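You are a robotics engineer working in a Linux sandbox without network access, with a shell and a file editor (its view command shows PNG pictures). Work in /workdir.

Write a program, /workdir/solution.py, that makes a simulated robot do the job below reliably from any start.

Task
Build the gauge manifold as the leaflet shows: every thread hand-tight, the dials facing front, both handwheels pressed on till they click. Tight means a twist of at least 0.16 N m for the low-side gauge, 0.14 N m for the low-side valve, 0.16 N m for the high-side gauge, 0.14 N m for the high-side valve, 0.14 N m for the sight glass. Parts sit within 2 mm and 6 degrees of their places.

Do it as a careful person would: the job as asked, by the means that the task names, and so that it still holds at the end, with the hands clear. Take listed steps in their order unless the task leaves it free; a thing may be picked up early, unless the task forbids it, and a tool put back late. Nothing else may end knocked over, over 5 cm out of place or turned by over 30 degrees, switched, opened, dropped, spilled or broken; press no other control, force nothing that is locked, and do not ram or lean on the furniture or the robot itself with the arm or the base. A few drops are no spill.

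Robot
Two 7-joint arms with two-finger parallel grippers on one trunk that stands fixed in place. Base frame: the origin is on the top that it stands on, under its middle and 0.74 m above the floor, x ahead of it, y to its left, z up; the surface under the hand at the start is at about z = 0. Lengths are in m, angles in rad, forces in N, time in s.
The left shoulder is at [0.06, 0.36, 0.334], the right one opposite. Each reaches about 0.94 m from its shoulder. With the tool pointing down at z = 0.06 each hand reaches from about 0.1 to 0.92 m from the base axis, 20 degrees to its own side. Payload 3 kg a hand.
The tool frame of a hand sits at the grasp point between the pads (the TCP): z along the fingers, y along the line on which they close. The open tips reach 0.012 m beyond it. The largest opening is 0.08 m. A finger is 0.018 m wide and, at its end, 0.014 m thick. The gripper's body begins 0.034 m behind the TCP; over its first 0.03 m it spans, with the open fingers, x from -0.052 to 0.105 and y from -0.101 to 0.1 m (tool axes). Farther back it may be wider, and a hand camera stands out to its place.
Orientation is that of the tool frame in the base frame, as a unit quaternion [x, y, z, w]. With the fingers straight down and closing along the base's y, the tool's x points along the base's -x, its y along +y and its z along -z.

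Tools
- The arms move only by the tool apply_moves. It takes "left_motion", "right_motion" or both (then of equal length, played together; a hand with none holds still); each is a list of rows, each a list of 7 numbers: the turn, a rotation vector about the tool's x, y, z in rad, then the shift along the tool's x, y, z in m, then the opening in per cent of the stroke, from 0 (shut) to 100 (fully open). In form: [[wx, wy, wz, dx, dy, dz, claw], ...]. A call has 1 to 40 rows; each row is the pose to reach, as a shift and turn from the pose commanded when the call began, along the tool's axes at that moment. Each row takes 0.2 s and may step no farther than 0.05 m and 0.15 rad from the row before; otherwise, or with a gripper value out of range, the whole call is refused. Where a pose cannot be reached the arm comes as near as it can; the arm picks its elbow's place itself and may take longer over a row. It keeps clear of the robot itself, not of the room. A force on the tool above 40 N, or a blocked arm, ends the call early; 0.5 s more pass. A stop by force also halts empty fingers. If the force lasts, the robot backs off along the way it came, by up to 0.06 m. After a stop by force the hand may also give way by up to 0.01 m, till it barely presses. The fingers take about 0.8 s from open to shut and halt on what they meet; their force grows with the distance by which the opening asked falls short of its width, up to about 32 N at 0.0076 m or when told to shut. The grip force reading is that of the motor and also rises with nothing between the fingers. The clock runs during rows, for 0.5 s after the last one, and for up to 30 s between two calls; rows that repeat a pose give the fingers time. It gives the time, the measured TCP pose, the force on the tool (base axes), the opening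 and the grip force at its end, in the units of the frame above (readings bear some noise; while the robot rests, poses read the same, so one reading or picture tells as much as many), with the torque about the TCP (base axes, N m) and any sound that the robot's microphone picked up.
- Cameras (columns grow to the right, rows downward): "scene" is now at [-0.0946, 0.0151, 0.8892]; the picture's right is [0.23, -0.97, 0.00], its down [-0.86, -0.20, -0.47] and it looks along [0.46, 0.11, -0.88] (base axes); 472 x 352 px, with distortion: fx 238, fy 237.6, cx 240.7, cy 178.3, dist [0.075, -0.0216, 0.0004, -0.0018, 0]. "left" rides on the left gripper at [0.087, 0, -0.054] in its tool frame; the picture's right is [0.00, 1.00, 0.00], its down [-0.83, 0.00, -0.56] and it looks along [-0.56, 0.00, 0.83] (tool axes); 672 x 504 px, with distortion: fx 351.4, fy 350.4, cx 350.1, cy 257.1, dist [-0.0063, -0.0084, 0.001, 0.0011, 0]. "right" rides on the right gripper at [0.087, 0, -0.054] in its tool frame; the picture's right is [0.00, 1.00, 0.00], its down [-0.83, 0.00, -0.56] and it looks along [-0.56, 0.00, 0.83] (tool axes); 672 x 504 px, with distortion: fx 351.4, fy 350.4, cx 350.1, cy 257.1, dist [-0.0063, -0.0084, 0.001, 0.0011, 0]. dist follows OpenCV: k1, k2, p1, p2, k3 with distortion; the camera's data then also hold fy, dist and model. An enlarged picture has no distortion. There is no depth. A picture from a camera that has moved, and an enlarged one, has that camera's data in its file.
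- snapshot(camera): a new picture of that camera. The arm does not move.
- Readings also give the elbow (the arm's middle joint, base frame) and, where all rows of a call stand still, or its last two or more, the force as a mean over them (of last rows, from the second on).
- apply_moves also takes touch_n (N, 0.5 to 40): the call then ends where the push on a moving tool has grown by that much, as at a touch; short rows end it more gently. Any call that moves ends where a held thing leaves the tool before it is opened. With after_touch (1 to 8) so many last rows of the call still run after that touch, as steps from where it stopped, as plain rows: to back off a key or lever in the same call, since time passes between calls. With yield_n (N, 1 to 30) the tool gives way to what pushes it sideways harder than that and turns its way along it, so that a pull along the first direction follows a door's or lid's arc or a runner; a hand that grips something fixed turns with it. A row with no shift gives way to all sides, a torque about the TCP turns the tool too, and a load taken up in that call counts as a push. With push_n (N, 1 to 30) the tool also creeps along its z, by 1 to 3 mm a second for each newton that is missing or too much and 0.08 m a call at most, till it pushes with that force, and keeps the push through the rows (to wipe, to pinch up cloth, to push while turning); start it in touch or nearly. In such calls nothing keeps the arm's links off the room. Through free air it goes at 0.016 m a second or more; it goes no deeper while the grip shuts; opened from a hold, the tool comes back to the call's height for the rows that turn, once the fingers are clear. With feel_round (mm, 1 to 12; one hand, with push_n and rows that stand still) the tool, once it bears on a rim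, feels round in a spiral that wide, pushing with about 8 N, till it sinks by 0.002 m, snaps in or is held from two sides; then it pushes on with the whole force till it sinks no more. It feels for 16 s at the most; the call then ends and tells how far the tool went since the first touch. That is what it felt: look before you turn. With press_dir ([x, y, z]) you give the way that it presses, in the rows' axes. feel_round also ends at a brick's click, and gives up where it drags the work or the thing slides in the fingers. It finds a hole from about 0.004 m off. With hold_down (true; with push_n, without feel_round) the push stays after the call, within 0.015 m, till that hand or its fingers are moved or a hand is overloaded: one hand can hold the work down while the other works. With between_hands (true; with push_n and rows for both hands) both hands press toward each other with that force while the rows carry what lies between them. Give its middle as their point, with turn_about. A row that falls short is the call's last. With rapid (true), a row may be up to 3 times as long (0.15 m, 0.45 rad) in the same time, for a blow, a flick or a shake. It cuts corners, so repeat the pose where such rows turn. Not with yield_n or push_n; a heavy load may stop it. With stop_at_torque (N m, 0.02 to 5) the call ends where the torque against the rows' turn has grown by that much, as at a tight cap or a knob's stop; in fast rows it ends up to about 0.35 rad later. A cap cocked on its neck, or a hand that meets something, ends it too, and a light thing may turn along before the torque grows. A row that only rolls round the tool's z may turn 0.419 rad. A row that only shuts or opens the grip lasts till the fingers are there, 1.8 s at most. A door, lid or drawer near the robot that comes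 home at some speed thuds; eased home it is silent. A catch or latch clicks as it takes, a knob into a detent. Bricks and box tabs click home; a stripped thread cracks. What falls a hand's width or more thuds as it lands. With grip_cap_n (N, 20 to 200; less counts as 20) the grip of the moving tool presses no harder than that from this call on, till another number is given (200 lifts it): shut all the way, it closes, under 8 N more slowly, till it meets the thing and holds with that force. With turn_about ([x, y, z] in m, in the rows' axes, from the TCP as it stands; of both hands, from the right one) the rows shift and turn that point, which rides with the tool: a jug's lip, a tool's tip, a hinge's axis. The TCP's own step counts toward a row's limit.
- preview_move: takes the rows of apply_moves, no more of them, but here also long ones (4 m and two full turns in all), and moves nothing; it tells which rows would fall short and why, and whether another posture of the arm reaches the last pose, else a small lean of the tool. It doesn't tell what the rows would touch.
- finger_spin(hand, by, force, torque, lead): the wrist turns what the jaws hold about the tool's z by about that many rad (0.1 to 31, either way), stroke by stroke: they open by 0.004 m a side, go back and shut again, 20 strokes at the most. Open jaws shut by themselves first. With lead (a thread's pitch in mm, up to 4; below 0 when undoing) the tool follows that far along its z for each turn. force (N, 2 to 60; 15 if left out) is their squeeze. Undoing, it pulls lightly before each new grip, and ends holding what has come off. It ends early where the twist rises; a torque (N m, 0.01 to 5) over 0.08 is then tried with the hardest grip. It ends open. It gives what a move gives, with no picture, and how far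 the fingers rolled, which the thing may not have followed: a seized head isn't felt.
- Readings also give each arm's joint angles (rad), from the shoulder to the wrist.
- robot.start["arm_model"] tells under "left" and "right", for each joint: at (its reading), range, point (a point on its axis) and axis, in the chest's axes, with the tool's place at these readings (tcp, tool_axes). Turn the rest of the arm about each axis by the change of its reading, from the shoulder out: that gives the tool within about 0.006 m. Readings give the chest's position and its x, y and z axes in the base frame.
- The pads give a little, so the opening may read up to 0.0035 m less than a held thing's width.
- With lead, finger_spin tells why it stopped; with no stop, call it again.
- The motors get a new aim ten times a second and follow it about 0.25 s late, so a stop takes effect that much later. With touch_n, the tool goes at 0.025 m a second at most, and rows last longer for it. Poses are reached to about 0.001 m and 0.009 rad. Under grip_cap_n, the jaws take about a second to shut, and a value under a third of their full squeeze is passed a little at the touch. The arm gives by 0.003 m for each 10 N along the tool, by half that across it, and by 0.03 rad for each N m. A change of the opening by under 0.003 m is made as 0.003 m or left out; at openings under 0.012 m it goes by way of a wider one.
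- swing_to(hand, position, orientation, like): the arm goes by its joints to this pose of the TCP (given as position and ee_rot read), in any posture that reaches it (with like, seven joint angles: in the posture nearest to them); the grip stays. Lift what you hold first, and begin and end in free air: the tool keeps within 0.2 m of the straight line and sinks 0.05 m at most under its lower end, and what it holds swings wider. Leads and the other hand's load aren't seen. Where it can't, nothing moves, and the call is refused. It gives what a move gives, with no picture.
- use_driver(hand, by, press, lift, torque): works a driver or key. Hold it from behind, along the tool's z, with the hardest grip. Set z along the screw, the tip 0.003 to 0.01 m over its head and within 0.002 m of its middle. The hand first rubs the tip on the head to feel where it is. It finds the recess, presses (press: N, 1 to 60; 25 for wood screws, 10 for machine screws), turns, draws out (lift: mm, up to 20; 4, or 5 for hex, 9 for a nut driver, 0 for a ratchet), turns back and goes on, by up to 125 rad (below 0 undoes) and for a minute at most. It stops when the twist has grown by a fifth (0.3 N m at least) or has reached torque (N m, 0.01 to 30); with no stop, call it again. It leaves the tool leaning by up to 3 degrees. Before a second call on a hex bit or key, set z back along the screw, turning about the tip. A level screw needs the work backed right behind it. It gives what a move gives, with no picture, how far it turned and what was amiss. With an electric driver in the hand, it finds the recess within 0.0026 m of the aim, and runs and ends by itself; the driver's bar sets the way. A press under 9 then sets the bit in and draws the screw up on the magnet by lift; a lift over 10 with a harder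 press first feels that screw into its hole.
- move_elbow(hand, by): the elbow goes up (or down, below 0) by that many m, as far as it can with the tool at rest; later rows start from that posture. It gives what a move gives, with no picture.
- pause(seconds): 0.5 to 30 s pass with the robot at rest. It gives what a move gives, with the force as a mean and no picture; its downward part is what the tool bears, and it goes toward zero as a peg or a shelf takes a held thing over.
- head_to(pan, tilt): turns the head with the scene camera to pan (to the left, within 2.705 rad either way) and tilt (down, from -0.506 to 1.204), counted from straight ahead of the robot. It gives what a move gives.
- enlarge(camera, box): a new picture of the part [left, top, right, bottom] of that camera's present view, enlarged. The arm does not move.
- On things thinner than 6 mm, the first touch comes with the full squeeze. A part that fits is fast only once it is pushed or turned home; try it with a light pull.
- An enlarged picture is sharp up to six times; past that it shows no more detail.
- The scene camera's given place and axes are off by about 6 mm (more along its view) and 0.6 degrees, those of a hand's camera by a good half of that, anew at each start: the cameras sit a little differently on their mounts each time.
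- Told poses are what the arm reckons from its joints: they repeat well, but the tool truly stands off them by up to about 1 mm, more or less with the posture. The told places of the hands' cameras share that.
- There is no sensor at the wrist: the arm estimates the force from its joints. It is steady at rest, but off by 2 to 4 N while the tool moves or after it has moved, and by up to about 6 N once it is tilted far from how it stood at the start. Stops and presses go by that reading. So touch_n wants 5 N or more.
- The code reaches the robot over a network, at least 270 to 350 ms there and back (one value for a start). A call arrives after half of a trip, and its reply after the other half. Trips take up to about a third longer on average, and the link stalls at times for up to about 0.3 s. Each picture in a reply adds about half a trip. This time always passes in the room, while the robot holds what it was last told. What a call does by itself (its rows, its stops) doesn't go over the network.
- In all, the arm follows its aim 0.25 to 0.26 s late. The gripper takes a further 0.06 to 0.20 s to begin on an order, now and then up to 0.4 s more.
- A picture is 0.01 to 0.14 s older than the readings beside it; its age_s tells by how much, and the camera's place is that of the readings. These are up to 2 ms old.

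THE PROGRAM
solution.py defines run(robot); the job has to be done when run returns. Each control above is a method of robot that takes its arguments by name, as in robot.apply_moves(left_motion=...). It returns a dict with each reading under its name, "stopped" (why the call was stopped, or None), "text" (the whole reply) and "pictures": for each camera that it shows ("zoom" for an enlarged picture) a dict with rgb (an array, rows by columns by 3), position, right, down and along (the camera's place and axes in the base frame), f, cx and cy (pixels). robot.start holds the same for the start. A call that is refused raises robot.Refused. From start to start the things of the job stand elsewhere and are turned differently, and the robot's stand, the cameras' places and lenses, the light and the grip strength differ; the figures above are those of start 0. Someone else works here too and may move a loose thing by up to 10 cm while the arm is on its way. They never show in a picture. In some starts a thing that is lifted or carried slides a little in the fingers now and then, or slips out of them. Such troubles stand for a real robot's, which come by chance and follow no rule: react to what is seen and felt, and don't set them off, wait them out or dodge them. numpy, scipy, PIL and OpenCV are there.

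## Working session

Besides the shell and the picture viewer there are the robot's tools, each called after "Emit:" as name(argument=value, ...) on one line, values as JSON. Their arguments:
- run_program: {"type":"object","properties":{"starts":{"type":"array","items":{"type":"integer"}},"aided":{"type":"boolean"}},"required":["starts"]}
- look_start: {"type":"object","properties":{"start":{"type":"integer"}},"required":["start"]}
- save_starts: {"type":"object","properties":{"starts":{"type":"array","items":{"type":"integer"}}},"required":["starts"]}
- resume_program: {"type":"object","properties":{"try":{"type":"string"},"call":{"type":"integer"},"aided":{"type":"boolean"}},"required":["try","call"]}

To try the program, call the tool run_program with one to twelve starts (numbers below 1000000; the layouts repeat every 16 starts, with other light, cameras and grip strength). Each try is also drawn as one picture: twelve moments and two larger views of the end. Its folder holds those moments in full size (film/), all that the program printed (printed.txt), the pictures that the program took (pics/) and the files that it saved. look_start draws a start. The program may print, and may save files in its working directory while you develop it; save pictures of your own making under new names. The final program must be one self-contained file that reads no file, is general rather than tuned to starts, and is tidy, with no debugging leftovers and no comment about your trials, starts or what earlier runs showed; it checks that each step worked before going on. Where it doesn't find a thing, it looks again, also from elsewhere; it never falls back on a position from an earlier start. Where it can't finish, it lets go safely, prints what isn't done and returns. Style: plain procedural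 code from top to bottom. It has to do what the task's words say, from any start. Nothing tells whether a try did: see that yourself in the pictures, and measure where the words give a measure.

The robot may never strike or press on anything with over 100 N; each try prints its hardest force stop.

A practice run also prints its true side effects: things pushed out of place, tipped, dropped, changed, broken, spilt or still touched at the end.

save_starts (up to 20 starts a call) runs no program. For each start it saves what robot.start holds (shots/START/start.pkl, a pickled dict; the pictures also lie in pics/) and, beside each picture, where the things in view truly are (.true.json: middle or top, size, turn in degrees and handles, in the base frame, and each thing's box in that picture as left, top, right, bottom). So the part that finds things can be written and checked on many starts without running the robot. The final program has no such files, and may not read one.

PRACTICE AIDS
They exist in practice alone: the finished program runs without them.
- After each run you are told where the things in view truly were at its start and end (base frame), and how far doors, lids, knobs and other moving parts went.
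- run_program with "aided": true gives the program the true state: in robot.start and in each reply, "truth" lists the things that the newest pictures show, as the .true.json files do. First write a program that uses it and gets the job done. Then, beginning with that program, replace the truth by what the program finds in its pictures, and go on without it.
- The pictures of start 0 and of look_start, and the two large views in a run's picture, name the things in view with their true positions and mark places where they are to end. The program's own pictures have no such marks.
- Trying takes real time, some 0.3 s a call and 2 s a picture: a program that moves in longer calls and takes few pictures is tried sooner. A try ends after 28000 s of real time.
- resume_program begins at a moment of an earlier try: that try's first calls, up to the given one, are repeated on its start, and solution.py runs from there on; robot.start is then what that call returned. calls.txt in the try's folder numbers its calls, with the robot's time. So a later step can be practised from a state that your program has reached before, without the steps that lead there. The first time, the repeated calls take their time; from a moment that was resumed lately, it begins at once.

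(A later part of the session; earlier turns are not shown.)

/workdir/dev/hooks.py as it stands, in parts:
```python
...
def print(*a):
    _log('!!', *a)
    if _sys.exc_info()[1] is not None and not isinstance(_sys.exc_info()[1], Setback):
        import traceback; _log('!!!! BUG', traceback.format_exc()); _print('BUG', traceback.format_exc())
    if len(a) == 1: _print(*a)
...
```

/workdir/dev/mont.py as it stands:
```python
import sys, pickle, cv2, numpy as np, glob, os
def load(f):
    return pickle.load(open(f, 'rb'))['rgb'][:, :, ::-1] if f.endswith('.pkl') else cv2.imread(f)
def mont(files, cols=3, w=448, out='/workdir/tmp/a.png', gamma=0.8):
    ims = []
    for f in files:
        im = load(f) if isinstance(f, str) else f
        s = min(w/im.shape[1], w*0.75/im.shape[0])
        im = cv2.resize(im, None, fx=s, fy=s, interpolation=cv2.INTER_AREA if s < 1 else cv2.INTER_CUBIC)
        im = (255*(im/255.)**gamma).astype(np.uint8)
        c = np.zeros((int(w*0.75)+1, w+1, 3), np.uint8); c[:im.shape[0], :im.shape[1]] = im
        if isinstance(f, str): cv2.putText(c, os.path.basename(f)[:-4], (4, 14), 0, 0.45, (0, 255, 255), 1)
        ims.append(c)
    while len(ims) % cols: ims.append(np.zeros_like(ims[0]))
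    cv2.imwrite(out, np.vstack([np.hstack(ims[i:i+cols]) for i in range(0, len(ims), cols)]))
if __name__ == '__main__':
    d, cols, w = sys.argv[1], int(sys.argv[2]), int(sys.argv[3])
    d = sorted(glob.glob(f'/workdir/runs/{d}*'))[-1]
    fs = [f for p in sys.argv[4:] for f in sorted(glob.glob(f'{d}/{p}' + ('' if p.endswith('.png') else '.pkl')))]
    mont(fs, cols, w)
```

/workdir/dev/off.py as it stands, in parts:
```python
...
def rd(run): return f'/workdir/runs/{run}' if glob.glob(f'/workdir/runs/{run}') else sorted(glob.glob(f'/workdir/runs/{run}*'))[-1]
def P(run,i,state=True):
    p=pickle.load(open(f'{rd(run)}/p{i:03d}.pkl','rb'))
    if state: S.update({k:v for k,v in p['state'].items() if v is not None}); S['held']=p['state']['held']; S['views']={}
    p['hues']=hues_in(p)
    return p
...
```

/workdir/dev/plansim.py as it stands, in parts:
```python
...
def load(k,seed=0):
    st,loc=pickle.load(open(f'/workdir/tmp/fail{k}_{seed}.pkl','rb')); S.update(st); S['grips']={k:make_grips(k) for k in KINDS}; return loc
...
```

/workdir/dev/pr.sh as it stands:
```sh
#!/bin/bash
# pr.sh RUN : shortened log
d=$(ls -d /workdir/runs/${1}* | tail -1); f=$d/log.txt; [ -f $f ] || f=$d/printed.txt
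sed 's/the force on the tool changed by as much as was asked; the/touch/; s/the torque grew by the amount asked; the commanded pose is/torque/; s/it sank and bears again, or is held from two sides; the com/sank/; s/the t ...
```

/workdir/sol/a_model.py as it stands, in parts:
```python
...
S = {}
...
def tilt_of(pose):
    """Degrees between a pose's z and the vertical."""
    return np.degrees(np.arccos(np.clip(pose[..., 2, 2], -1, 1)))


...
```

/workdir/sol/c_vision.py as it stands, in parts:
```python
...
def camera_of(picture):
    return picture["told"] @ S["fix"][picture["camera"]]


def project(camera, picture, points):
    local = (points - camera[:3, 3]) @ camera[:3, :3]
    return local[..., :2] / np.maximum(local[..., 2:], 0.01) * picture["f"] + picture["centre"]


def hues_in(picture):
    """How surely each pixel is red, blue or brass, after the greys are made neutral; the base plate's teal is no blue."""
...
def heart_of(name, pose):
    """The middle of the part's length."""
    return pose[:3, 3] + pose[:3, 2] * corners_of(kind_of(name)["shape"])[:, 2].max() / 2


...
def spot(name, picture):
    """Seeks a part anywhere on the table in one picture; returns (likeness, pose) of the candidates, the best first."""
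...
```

```bash
cd /workdir; dev/pr.sh 033_start32 170 | grep -v "plan_over\|stop_at_torque\|finger_spin\|SWING" | sed -n 1,140p
```

```text
[7s #8] find_leaflet [0.431 0.123 0. ] 1.0
[7s #8] take_stock p1
 low gauge at [0.3953 0.4091 0.0132] tilt 90 ERR [6.3 9.1 0.2] ttilt 90 tyaw 67.0 yaw 156
 high gauge at [ 0.3287 -0.021 0.0132] tilt 90 ERR [5.7 7. 0.2] ttilt 90 tyaw -110.0 yaw -19
 low wheel at [0.1347 0.227 0.0083] tilt 1 ERR [5.7 8. 0.3] ttilt 0 tyaw -48.0 yaw -3
 high wheel at [0.1496 0.0232 0.0083] tilt 0 ERR [4.6 7.2 0.3] ttilt 0 tyaw 65.0 yaw -3
 low valve at [0.2273 0.1473 0.011 ] tilt 90 ERR [-121.7 24.3 0. ] ttilt 90 tyaw -58.0 yaw -104
 high valve at [0.1111 0.1545 0.011 ] tilt 90 ERR [ 5.1 6.5 -0. ] ttilt 90 tyaw -44.0 yaw -43
 sight glass at [ 0.2618 -0.1849 0.0104] tilt 1 ERR [ 5.8 7.1 -0.6] ttilt 0 tyaw -19.0 yaw 0
[67s #31] align_cameras misfit 0.19 bench [0.2549 0.1199 0. ] yaw -0.00 scene [ 1.2 -0.3 0. -7.3 4.7 -2. ] right [ 2.7 0.7 4.3 -1.3 2.7 -1.7] left [ 0.9 2.8 1.7 -3.1 3.6 
[67s #31] find_leaflet [0.4249 0.1139 0. ] 1.0
[67s #31] take_stock p1
 low valve at [0.222 0.1422 0.011 ] tilt 90 ERR [-127. 19.2 0. ] ttilt 90 tyaw -58.0 yaw -102
[81s #39] take_stock p10
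[92s #44] measure low gauge p12 scores [0.98 0.98] at [0.388 0.3991 0.012 ] tilt 89 ERR [-1. -0.9 -1. ] ttilt 90 tyaw 67.0 yaw 163
[105s #49] measure high gauge p14 scores [0.98 0.98] at [ 0.3233 -0.0286 0.0129] tilt 92 ERR [ 0.3 -0.6 -0.1] ttilt 90 tyaw -110.0 yaw -24
[105s #49] plan sight glass left cost 0.8 lean 20/20 across 0.028 open 0.043 gc 0.1 goal [ 0.1749 -0.0751 0.011 ] 0
[105s #49] plan sight glass left cost 0.8 lean 20/20 across 0.028 open 0.043 gc 0.1 goal [ 0.1749 -0.0751 0.011 ] 0
[117s #57] take_stock p15
[117s #57] plan low valve right cost 2.5 lean 0/0 across 0.024 open 0.039 gc 0.1 goal [0.3859 0.0299 0.011 ] 90
[117s #57] plan low valve right cost 2.5 lean 0/0 across 0.024 open 0.039 gc 0.1 goal [0.3859 0.0299 0.011 ] 90
[117s #57] take_stock p15
[117s #57] plan high valve right cost 2.0 lean 0/0 across 0.024 open 0.039 gc 0.1 goal [0.3859 0.0299 0.011 ] 90
[117s #57] plan high valve right cost 2.0 lean 0/0 across 0.024 open 0.039 gc 0.1 goal [0.3859 0.0299 0.011 ] 90
[117s #57] take_stock p15
[117s #57] plan low wheel right cost 4.3 lean 10/10 across 0.037 open 0.052 gc 0.1 goal [0.3649 0.0299 0. ] 0
[117s #57] plan low wheel right cost 4.3 lean 10/10 across 0.037 open 0.052 gc 0.1 goal [0.3649 0.0299 0. ] 0
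[117s #57] take_stock p15
[117s #57] plan high wheel right cost 2.1 lean 10/10 across 0.037 open 0.052 gc 0.1 goal [0.3649 0.0299 0. ] 0
[117s #57] plan high wheel right cost 2.0 lean 20/20 across 0.037 open 0.052 gc 0.1 goal [0.3649 0.0299 0. ] 0
[117s #57] take_stock p15
[117s #57] plan low gauge left cost 6.3 lean 22/20 across 0.063 open 0.080 gc 0.4 goal [0.4029 0.5797 0.0132] 90
[117s #57] plan low gauge left cost 6.3 lean 9/10 across 0.063 open 0.080 gc 0.4 goal [0.3729 0.5047 0.0132] 90
[117s #57] take_stock p15
[117s #57] plan high gauge left cost 6.2 lean 23/20 across 0.063 open 0.080 gc 1.6 goal [0.3799 0.5859 0.0132] 90
[117s #57] plan high gauge left cost 6.3 lean 13/10 across 0.063 open 0.080 gc 1.4 goal [0.3569 0.5797 0.0132] 90
[117s #57] take_stock p15
[144s #63] measure sight glass p17 scores [0.9 0.91] at [ 0.2565 -0.1919 0.012 ] tilt 0 ERR [0.5 0.1 1. ] ttilt 0 tyaw -19.0 yaw 3
[144s #63] plan sight glass left cost 2.2 lean 20/20 across 0.028 open 0.043 gc 0.1 goal [0.2549 0.1199 0.041 ] 0
[164s #71] !! sight glass - it slipped out of the fingers
[174s #81] take_stock p19
[189s #86] measure sight glass p21 scores [0.91 0.94] at [ 0.2528 -0.2026 0.0126] tilt 57 ERR [-0.2 -0.6 0.6] ttilt 53 tyaw -11.0 yaw -137
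[189s #86] plan_push sight glass left cost 3.0 lean 14 from [ 0.2469 -0.169 0.0191] by [ 0.0023 -0.033 ]
[223s #96] measure sight glass p23 scores [0.95 0.96] at [ 0.2566 -0.2282 0.0136] tilt 50 ERR [-0.4 -0.2 1.6] ttilt 53 tyaw 13.0 yaw -88
[223s #96] plan_push sight glass None
[223s #96] plan_push sight glass None
[223s #96] plan_push sight glass None
[223s #96] plan_push sight glass None
[223s #96] plan_push sight glass None
[223s #96] plan_push sight glass None
[223s #96] !! sight glass - no grip was found for the sight glass
[247s #105] take_stock p24
[258s #110] measure sight glass p26 scores [0.95 0.96] at [ 0.2569 -0.2278 0.0136] tilt 51 ERR [-0.1 0.2 1.6] ttilt 53 tyaw 13.0 yaw -85
[258s #110] plan_push sight glass None
[258s #110] plan_push sight glass None
[258s #110] plan_push sight glass None
[258s #110] plan_push sight glass None
[258s #110] plan_push sight glass None
[258s #110] plan_push sight glass None
[258s #110] !! sight glass - no grip was found for the sight glass
[283s #118] take_stock p27
[295s #123] measure sight glass p29 scores [0.94 0.95] at [ 0.2577 -0.2281 0.0135] tilt 53 ERR [ 0.7 -0.1 1.5] ttilt 53 tyaw 13.0 yaw -61
[295s #123] plan_push sight glass None
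[295s #123] plan_push sight glass left cost 11.9 lean 21 from [ 0.2411 -0.2014 0.0291] by [ 0.0126 -0.0276]
[316s #127] measure low valve p31 scores [0.93 0.93] at [0.3497 0.1222 0.0121] tilt 88 ERR [ 0.7 -0.8 1.1] ttilt 90 tyaw -58.0 yaw -58
[316s #127] plan low valve right cost 3.2 lean 2/0 across 0.024 open 0.039 gc 0.1 goal [0.3831 0.1904 0.011 ] 90
[338s #136] stop {'touch_n': 15} the held thing left the tool; the commanded pose is now the z 0.0391 w 0.0 F [0.3, -1.2, -0.4]
[340s #137] !! sight glass - it slipped out of the fingers
[347s #147] take_stock p33
[359s #152] measure sight glass p35 scores [0.95 0.94] at [ 0.2573 -0.2275 0.0133] tilt 57 ERR [0.3 0.5 1.3] ttilt 53 tyaw 13.0 yaw -82
[359s #152] plan_push sight glass None
[359s #152] plan_push sight glass None
[359s #152] plan_push sight glass None
[359s #152] plan_push sight glass left cost 11.9 lean 15 from [ 0.2477 -0.1993 0.0285] by [ 0.0071 -0.03 ]
[383s #156] measure high wheel p37 scores [0.91 0.89] at [0.1449 0.0158 0.0083] tilt 0 ERR [-0.1 -0.2 0.3] ttilt 0 tyaw 65.0 yaw 5
[383s #156] plan high wheel right cost 3.3 lean 0/0 across 0.037 open 0.052 gc 0.1 goal [0.3649 0.2099 0. ] 0
[407s #166] pick_up high wheel p38 scores [0.92 0.91 0.89] w 0.0373
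[412s #169] glance high wheel p39 0.94 at [0.3642 0.2096 0.0473] tilt 2 ERR [-1.8 -0.4 2.3] ttilt 0 tyaw -58.0 yaw -120 moved [-1. -0.2 -0.3]
[415s #170] stop {'touch_n': 6} touch z 0.018 w 0.0368 F [0.6, -2.0, 1.0]
[418s #172] plan_push sight glass None
[418s #172] plan_push sight glass None
[418s #172] plan_push sight glass None
[418s #172] plan_push sight glass None
[418s #172] plan_push sight glass None
[418s #172] plan_push sight glass left cost 11.1 lean 12 from [ 0.2429 -0.1988 0.0213] by [ 0.0113 -0.0284]
[418s #172] plan high gauge right cost 7.5 lean 4/0 across 0.063 open 0.080 gc 1.4 goal [0.1 0.0069 0.0132] 90
[449s #180] pick_up high gauge p40 scores [0.98 0.98 0.98] w 0.063
[449s #180] DROP high gauge after lift at [ 0.112 -0.1634 0.0831]
[453s #182] !! sight glass - dropped on purpose
[460s #190] take_stock p41
[472s #195] measure high gauge p43 scores [0.98 0.98] at [0.3451 0.0396 0.0125] tilt 91 ERR [ 0.1 -0.4 -0.5] ttilt 90 tyaw -100.0 yaw -7
[492s #202] measure sight glass p45 scores [0.97 0.94] at [ 0.2578 -0.2294 0.0128] tilt 49 ERR [ 0.8 -1.4 0.8] ttilt 53 tyaw 13.0 yaw -90
[492s #202] plan_push sight glass None
[492s #202] plan_push sight glass None
[492s #202] plan_push sight glass None
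[492s #202] plan_push sight glass None
[492s #202] plan_push sight glass None
[492s #202] plan_push sight glass None
[492s #202] !! sight glass - no grip was found for the sight glass
[516s #210] take_stock p46
[530s #216] measure sight glass p48 scores [0.95 0.92] at [ 0.2571 -0.2283 0.0129] tilt 56 ERR [ 0.1 -0.3 0.9] ttilt 53 tyaw 13.0 yaw -86
[530s #216] plan_push sight glass None
[530s #216] plan_push sight glass None
[530s #216] plan_push sight glass None
[530s #216] plan_push sight glass None
[530s #216] plan_push sight glass None
[530s #216] plan_push sight glass None
[530s #216] !! sight glass - no grip was found for the sight glass
[552s #224] take_stock p49
[564s #229] measure sight glass p51 scores [0.95 0.96] at [ 0.2568 -0.2281 0.0136] tilt 50 ERR [-0.2 -0.1 1.6] ttilt 53 tyaw 13.0 yaw -86
[564s #229] plan_push sight glass None
[564s #229] plan_push sight glass None
[564s #229] plan_push sight glass None
[564s #229] plan_push sight glass None
[564s #229] plan_push sight glass None
[564s #229] plan_push sight glass left cost 11.6 lean 20 from [ 0.2397 -0.2014 0.019 ] by [ 0.0138 -0.0288]
[600s #237] measure low wheel p53 scores [0.93 0.93] at [0.1293 0.2193 0.0084] tilt 0 ERR [0.3 0.3 0.4] ttilt 0 tyaw -48.0 yaw 8
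[600s #237] plan low wheel right cost 8.3 lean 30/30 across 0.037 open 0.052 gc 0.9 goal [ 0.3799 -0.0151 0. ] 0
[619s #245] pick_up low wheel p54 scores [0.9 0.93 0.93] w 0.0373
[626s #249] glance low wheel p55 0.92 at [ 0.3807 -0.0153 0.0483] tilt 1 ERR [ 0.7 -0.3 0.3] ttilt 0 tyaw -116.0 yaw -60 moved [0.4 0.1 0.6]
[629s #250] stop {'touch_n': 6} touch z 0.0199 w 0.0373 F [-0.4, -1.4, 0.3]
[632s #252] plan_push sight glass left cost 11.3 lean 14 from [ 0.2427 -0.2004 0.0284] by [ 0.0114 -0.0289]
[674s #266] measure sight glass p57 scores [0.92 0.97] at [ 0.2633 -0.2542 0.0144] tilt 96 ERR [-0.7 -0.2 0.4] ttilt 90 tyaw 3.0 yaw -76
[674s #266] plan_push sight glass None
[674s #266] plan_push sight glass None
[674s #266] plan_push sight glass None
[674s #266] plan_push sight glass None
[674s #266] plan_push sight glass None
[674s #266] plan_push sight glass None
[674s #266] !! sight glass - no grip was found for the sight glass
[698s #275] take_stock p58
[713s #280] measure sight glass p60 scores [0.94 0.92] at [ 0.2642 -0.2544 0.014 ] tilt 89 ERR [ 0.2 -0.4 -0. ] ttilt 90 tyaw 3.0 yaw -100
[713s #280] plan_push sight glass None
[713s #280] plan_push sight glass None
[713s #280] plan_push sight glass None
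[713s #280] plan_push sight glass None
[713s #280] plan_push sight glass None
[713s #280] plan_push sight glass None
[713s #280] !! sight glass - no grip was found for the sight glass
[736s #288] take_stock p61
```

```bash
cd /workdir && dev/pr.sh 033_start38 170 | grep -v "plan_over\|stop_at_torque\|finger_spin\|SWING" | sed -n 15,120p
```

```text
[84s #39] measure low gauge p12 scores [0.98 0.87] at [0.4048 0.3307 0.0456] tilt 0 ERR [ 0.8 0.7 -0.4] ttilt 0 tyaw 104.0 yaw -167
[101s #44] measure high gauge p14 scores [0.97 0.91] at [ 0.4097 -0.0242 0.0521] tilt 0 ERR [-0.3 0.8 0.1] ttilt 0 tyaw -90.0 yaw 1
[101s #44] plan sight glass right cost 0.2 lean 2/0 across 0.028 open 0.043 gc 0.1 goal [0.2251 0.0955 0. ] 0
[101s #44] plan sight glass right cost 0.2 lean 2/0 across 0.028 open 0.043 gc 0.1 goal [0.2251 0.1705 0. ] 0
[113s #52] take_stock p15
[113s #52] plan low valve right cost 1.1 lean 0/0 across 0.024 open 0.039 gc 0.1 goal [0.2206 0.1524 0.011 ] 90
[113s #52] plan low valve right cost 1.1 lean 0/0 across 0.024 open 0.039 gc 0.1 goal [0.2206 0.1524 0.011 ] 90
[113s #52] take_stock p15
[113s #52] plan high valve right cost 1.4 lean 10/10 across 0.024 open 0.039 gc 0.1 goal [0.2069 0.091 0.011 ] 90
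[113s #52] plan high valve right cost 1.4 lean 10/10 across 0.024 open 0.039 gc 0.1 goal [0.2069 0.091 0.011 ] 90
[113s #52] take_stock p15
[113s #52] plan low wheel right cost 1.2 lean 1/0 across 0.037 open 0.052 gc 0.1 goal [0.2251 0.0805 0. ] 0
[113s #52] plan low wheel right cost 1.1 lean 1/0 across 0.037 open 0.052 gc 0.1 goal [0.2251 0.0805 0. ] 0
[113s #52] take_stock p15
[113s #52] plan high wheel right cost 1.1 lean 1/0 across 0.037 open 0.052 gc 0.1 goal [0.2251 0.0805 0. ] 0
[113s #52] plan high wheel right cost 1.2 lean 1/0 across 0.037 open 0.052 gc 0.1 goal [0.2251 0.0805 0. ] 0
[113s #52] take_stock p15
[113s #52] plan low gauge right cost 1.1 lean 0/0 across 0.026 open 0.044 gc 0.0 goal [ 0.4101 -0.0245 0.01 ] 0
[113s #52] plan low gauge right cost 1.1 lean 10/10 across 0.026 open 0.044 gc 0.0 goal [ 0.4101 -0.0245 0.01 ] 0
[113s #52] take_stock p15
[113s #52] plan high gauge right cost 0.8 lean 0/0 across 0.026 open 0.044 gc 0.0 goal [ 0.4101 -0.0245 0.01 ] 0
[113s #52] plan high gauge right cost 0.8 lean 0/0 across 0.026 open 0.044 gc 0.0 goal [ 0.4101 -0.0245 0.01 ] 0
[113s #52] take_stock p15
[136s #57] measure sight glass p17 scores [0.92 0.95] at [0.3057 0.0447 0.0109] tilt 0 ERR [-0.3 0.7 -0.1] ttilt 0 tyaw -80.0 yaw -4
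[136s #57] plan sight glass right cost 0.3 lean 0/0 across 0.028 open 0.043 gc 0.1 goal [0.3551 0.1705 0.041 ] 0
[151s #64] pick_up sight glass p18 scores [0.95 0.93 0.95] w 0.0264
[153s #65] DROP sight glass over the place at [ 0.0006 -0.0004 0.0812]
[156s #67] !! sight glass - dropped on purpose
[161s #75] take_stock p19
 sight glass at [ 0.409 -0.1667 0.0159] tilt 103 ERR [ 88. -335.7 -26.1] ttilt 180 tyaw -103.0 yaw -135
[172s #80] measure sight glass p21 scores [0.69 0.33] at [ 0.4106 -0.1656 0.0254] tilt 105 ERR [ 89.6 -334.6 -16.6] ttilt 180 tyaw -103.0 yaw 147
[179s #88] take_stock p22
 sight glass at [ 0.4091 -0.1666 0.0159] tilt 103 ERR [ 88.1 -335.6 -26.1] ttilt 180 tyaw -103.0 yaw -135
[190s #93] measure sight glass p24 scores [0.7 0.23] at [ 0.4094 -0.1676 0.0219] tilt 85 ERR [ 88.4 -336.6 -20.1] ttilt 180 tyaw -103.0 yaw 162
[214s #102] measure sight glass p27 scores [0.56 0.42] at [0.3268 0.1725 0.0353] tilt 73 ERR [ 5.8 3.5 -6.7] ttilt 180 tyaw -103.0 yaw -155
[253s #119] measure sight glass p32 scores [0.01 0.46] at [0.3239 0.1682 0.03 ] tilt 0 ERR [ 2.9 -0.8 -12. ] ttilt 180 tyaw -103.0 yaw -4
[261s #123] measure sight glass p34 scores [0.18 0.89] at [0.322 0.1677 0.037 ] tilt 119 ERR [ 1. -1.3 -5. ] ttilt 180 tyaw -103.0 yaw 103
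[277s #132] measure sight glass p37 scores [0.61 0.47] at [ 0.4005 -0.1641 0.0277] tilt 55 ERR [ 79.5 -333.1 -14.3] ttilt 180 tyaw -103.0 yaw -4
[291s #138] !! sight glass - it is not to be found
[295s #146] take_stock p40
 sight glass at [ 0.4088 -0.1666 0.0159] tilt 103 ERR [ 87.8 -335.6 -26.1] ttilt 180 tyaw -103.0 yaw -135
[306s #151] measure sight glass p42 scores [0.7 0.24] at [ 0.4095 -0.1672 0.0219] tilt 84 ERR [ 88.5 -336.2 -20.1] ttilt 180 tyaw -103.0 yaw 171
[315s #159] take_stock p43
 sight glass at [ 0.4089 -0.1666 0.0159] tilt 103 ERR [ 87.9 -335.6 -26.1] ttilt 180 tyaw -103.0 yaw -135
[327s #164] measure sight glass p45 scores [0.69 0.33] at [ 0.409 -0.163 0.0237] tilt 108 ERR [ 88. -332. -18.3] ttilt 180 tyaw -103.0 yaw -150
[347s #172] measure sight glass p48 scores [0.43 0.93] at [0.3194 0.1698 0.0395] tilt 126 ERR [-1.6 0.8 -2.5] ttilt 180 tyaw -103.0 yaw 10
[376s #184] measure sight glass p52 scores [0.64 0.54] at [ 0.4015 -0.1651 0.0279] tilt 52 ERR [ 80.5 -334.1 -14.1] ttilt 180 tyaw -103.0 yaw 2
[401s #194] measure sight glass p55 scores [0.47 0.22] at [0.3185 0.1575 0.0288] tilt 96 ERR [ -2.5 -11.5 -13.2] ttilt 180 tyaw -103.0 yaw -89
[435s #209] measure sight glass p60 scores [0. 0.] at [0.2376 0.1922 0.0078] tilt 71 ERR [-83.4 23.2 -34.2] ttilt 180 tyaw -103.0 yaw -68
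[445s #213] measure sight glass p62 scores [0. 0.] at [0.2877 0.1353 0.062 ] tilt 54 ERR [-33.3 -33.7 20. ] ttilt 180 tyaw -103.0 yaw 173
[445s #213] !! sight glass - it is not to be found
[452s #221] take_stock p63
 sight glass at [ 0.409 -0.1667 0.0159] tilt 103 ERR [ 88. -335.7 -26.1] ttilt 180 tyaw -103.0 yaw -135
[463s #226] measure sight glass p65 scores [0.69 0.41] at [ 0.4027 -0.1636 0.0292] tilt 99 ERR [ 81.7 -332.6 -12.8] ttilt 180 tyaw -103.0 yaw -78
[470s #234] take_stock p66
 sight glass at [ 0.409 -0.1667 0.0159] tilt 103 ERR [ 88. -335.7 -26.1] ttilt 180 tyaw -103.0 yaw -135
[482s #239] measure sight glass p68 scores [0.75 0.48] at [ 0.4062 -0.1658 0.0307] tilt 54 ERR [ 85.2 -334.8 -11.3] ttilt 180 tyaw -103.0 yaw 68
[503s #247] measure sight glass p71 scores [0.79 0.37] at [0.3209 0.1692 0.0331] tilt 76 ERR [-0.1 0.2 -8.9] ttilt 180 tyaw -103.0 yaw 133
[524s #257] measure sight glass p74 scores [0.17 0.49] at [0.3177 0.1674 0.039 ] tilt 89 ERR [-3.3 -1.6 -3. ] ttilt 180 tyaw -103.0 yaw 30
[537s #263] measure sight glass p77 scores [0.42 0.49] at [0.321 0.1699 0.0412] tilt 172 ERR [-0. 0.9 -0.8] ttilt 180 tyaw -103.0 yaw 17
[552s #270] measure sight glass p79 scores [0.39 0.75] at [ 0.4043 -0.1644 0.029 ] tilt 98 ERR [ 83.3 -333.4 -13. ] ttilt 180 tyaw -103.0 yaw 95
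[571s #279] measure sight glass p82 scores [0.68 0.08] at [0.3195 0.1699 0.037 ] tilt 55 ERR [-1.5 0.9 -5. ] ttilt 180 tyaw -103.0 yaw 43
[579s #283] measure sight glass p84 scores [0.62 0.44] at [0.3205 0.17 0.0426] tilt 174 ERR [-0.5 1. 0.6] ttilt 180 tyaw -103.0 yaw -21
[599s #292] measure sight glass p87 scores [0.37 0. ] at [ 0.4051 -0.1686 0.0271] tilt 53 ERR [ 84.1 -337.6 -14.9] ttilt 180 tyaw -103.0 yaw -8
[627s #303] measure sight glass p91 scores [0. 0.] at [0.2288 0.1883 0.0253] tilt 88 ERR [-92.2 19.3 -16.7] ttilt 180 tyaw -103.0 yaw 46
[636s #307] measure sight glass p93 scores [0. 0.] at [ 0.3461 0.1531 -0.0157] tilt 89 ERR [ 25.1 -15.9 -57.7] ttilt 180 tyaw -103.0 yaw -78
[636s #307] !! sight glass - it is not to be found
[644s #315] take_stock p94
 sight glass at [ 0.4088 -0.1667 0.0159] tilt 103 ERR [ 87.8 -335.7 -26.1] ttilt 180 tyaw -103.0 yaw -135
[658s #320] measure sight glass p96 scores [0.69 0. ] at [ 0.4174 -0.1631 0.0095] tilt 107 ERR [ 96.4 -332.1 -32.5] ttilt 180 tyaw -103.0 yaw -150
[665s #328] take_stock p97
 sight glass at [ 0.4088 -0.1667 0.0159] tilt 103 ERR [ 87.8 -335.7 -26.1] ttilt 180 tyaw -103.0 yaw -135
[678s #333] measure sight glass p99 scores [0.73 0.4 ] at [ 0.4019 -0.1641 0.0328] tilt 55 ERR [ 80.9 -333.1 -9.2] ttilt 180 tyaw -103.0 yaw -43
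[699s #341] measure sight glass p102 scores [0.39 0.93] at [0.3205 0.1681 0.0368] tilt 33 ERR [-0.5 -0.9 -5.2] ttilt 180 tyaw -103.0 yaw 61
[733s #356] measure sight glass p107 scores [0.31 0.87] at [0.3216 0.1721 0.0365] tilt 57 ERR [ 0.6 3.1 -5.5] ttilt 180 tyaw -103.0 yaw -103
[757s #365] measure sight glass p110 scores [0.62 0.4 ] at [ 0.4088 -0.1683 0.0215] tilt 103 ERR [ 87.8 -337.3 -20.5] ttilt 180 tyaw -103.0 yaw 79
[770s #371] !! sight glass - it is not to be found
[775s #379] take_stock p113
 sight glass at [ 0.4091 -0.1668 0.0159] tilt 103 ERR [ 88.1 -335.8 -26.1] ttilt 180 tyaw -103.0 yaw -135
[788s #384] measure sight glass p115 scores [0.65 0.29] at [ 0.4125 -0.1642 0.0273] tilt 0 ERR [ 91.5 -333.2 -14.7] ttilt 180 tyaw -103.0 yaw -96
[795s #392] take_stock p116
 sight glass at [ 0.4089 -0.1667 0.0159] tilt 103 ERR [ 87.9 -335.7 -26.1] ttilt 180 tyaw -103.0 yaw -135
[807s #397] measure sight glass p118 scores [0.42 0.68] at [ 0.4032 -0.163 0.0285] tilt 101 ERR [ 82.2 -332. -13.5] ttilt 180 tyaw -103.0 yaw -141
[828s #406] measure sight glass p121 scores [0.03 0.96] at [0.3189 0.172 0.0374] tilt 68 ERR [-2.1 3. -4.6] ttilt 180 tyaw -103.0 yaw -44
[851s #418] measure sight glass p125 scores [0.36 0.65] at [ 0.4138 -0.1634 0.0262] tilt 0 ERR [ 92.8 -332.4 -15.8] ttilt 180 tyaw -103.0 yaw 48
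[874s #427] measure sight glass p128 scores [0.43 0.19] at [0.3233 0.1675 0.0326] tilt 73 ERR [ 2.3 -1.5 -9.4] ttilt 180 tyaw -103.0 yaw 15
[884s #431] measure sight glass p130 scores [0.88 0.93] at [0.3209 0.17 0.0419] tilt 175 ERR [-0.1 1. -0.1] ttilt 180 tyaw -103.0 yaw 23
[884s #431] plan sight glass right cost 7.4 lean 6/5 across 0.028 open 0.043 gc 0.1 goal [0.2558 0.1398 0.0232] 175
[884s #431] plan sight glass right cost 14.7 lean 65/12 across 0.028 open 0.043 gc 1.0 goal [ 0.1708 -0.0148 0.0184] 103
[920s #435] !! sight glass - it is no longer where it was
[927s #443] take_stock p132
 sight glass at [ 0.4091 -0.1665 0.0159] tilt 103 ERR [ 88.1 -335.5 -26.1] ttilt 180 tyaw -103.0 yaw -135
[937s #448] measure sight glass p134 scores [0. 0.] at [ 0.4458 -0.1901 -0.0082] tilt 54 ERR [ 124.8 -359.1 -50.2] ttilt 180 tyaw -103.0 yaw 23
[944s #456] take_stock p135
 sight glass at [ 0.4089 -0.1668 0.0159] tilt 103 ERR [ 87.9 -335.8 -26.1] ttilt 180 tyaw -103.0 yaw -135
[957s #461] measure sight glass p137 scores [0.36 0.71] at [ 0.4074 -0.1667 0.0241] tilt 88 ERR [ 86.4 -335.7 -17.9] ttilt 180 tyaw -103.0 yaw -147
[980s #470] measure sight glass p140 scores [0.98 0.49] at [0.3217 0.1705 0.035 ] tilt 106 ERR [ 0.7 1.5 -7. ] ttilt 180 tyaw -103.0 yaw -113
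[1000s #480] measure sight glass p143 scores [0.43 0.3 ] at [0.325 0.174 0.0261] tilt 78 ERR [ 4. 5. -15.9] ttilt 180 tyaw -103.0 yaw 46
[1018s #489] measure sight glass p146 scores [0.64 0.53] at [ 0.4019 -0.1649 0.0278] tilt 54 ERR [ 80.9 -333.9 -14.2] ttilt 180 tyaw -103.0 yaw -4
[1039s #498] measure sight glass p149 scores [0.86 0.79] at [0.3209 0.1704 0.0426] tilt 171 ERR [-0.1 1.4 0.6] ttilt 180 tyaw -103.0 yaw 139
[1039s #498] plan sight glass right cost 8.7 lean 16/7 across 0.028 open 0.036 gc 0.7 goal [0.2548 0.1423 0.0239] 171
[1039s #498] plan sight glass left cost 17.7 lean 35/48 across 0.028 open 0.036 gc 1.7 goal [0.3509 0.6109 0.0184] 103
[1094s #508] pick_up sight glass p150 scores [0.93 0.86 0.79] w 0.0262
[1094s #508] DROP sight glass after lift at [-0.0333 0.0005 0.1238]
[1097s #510] !! sight glass - dropped on purpose
[1103s #518] take_stock p151
```

```bash
cd /workdir && cat > tmp/q.py <<'E'
exec(open('/workdir/dev/off.py').read())
n='low-side valve'; ims=[]
for i in (1,10):
    P('033_start32',11); p=pickle.load(open(rd('033_start32')+f'/p{i:03d}.pkl','rb')); p['hues']=hues_in(p); S['at'].pop(n)
    print([(round(float(s),2),heart_of(n,q).round(3).tolist(),round(tilt_of(q))) for s,q in spot(n,p)])
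    px=project(camera_of(p),p,np.array([0.28,0.12,0.02])).astype(int); sl=np.s_[px[1]-105:px[1]+105,px[0]-140:px[0]+140]; h=p['hues']
    ims+= [p['rgb'][sl][:,:,::-1],(np.dstack([h['blue'],h['brass'],h['red']])[sl]*255).astype(np.uint8)]
mont(ims+[rd('033_start32')+'/p021.pkl',rd('033_start32')+'/p024.pkl']+[rd('033_start38')+f'/p{i:03d}.pkl' for i in (21,26,27,47,48,130)],4,340)
E
python tmp/q.py
```

```text
[(0.89, [0.349, 0.123, 0.011], 90)]
[(0.89, [0.349, 0.123, 0.011], 90)]
```

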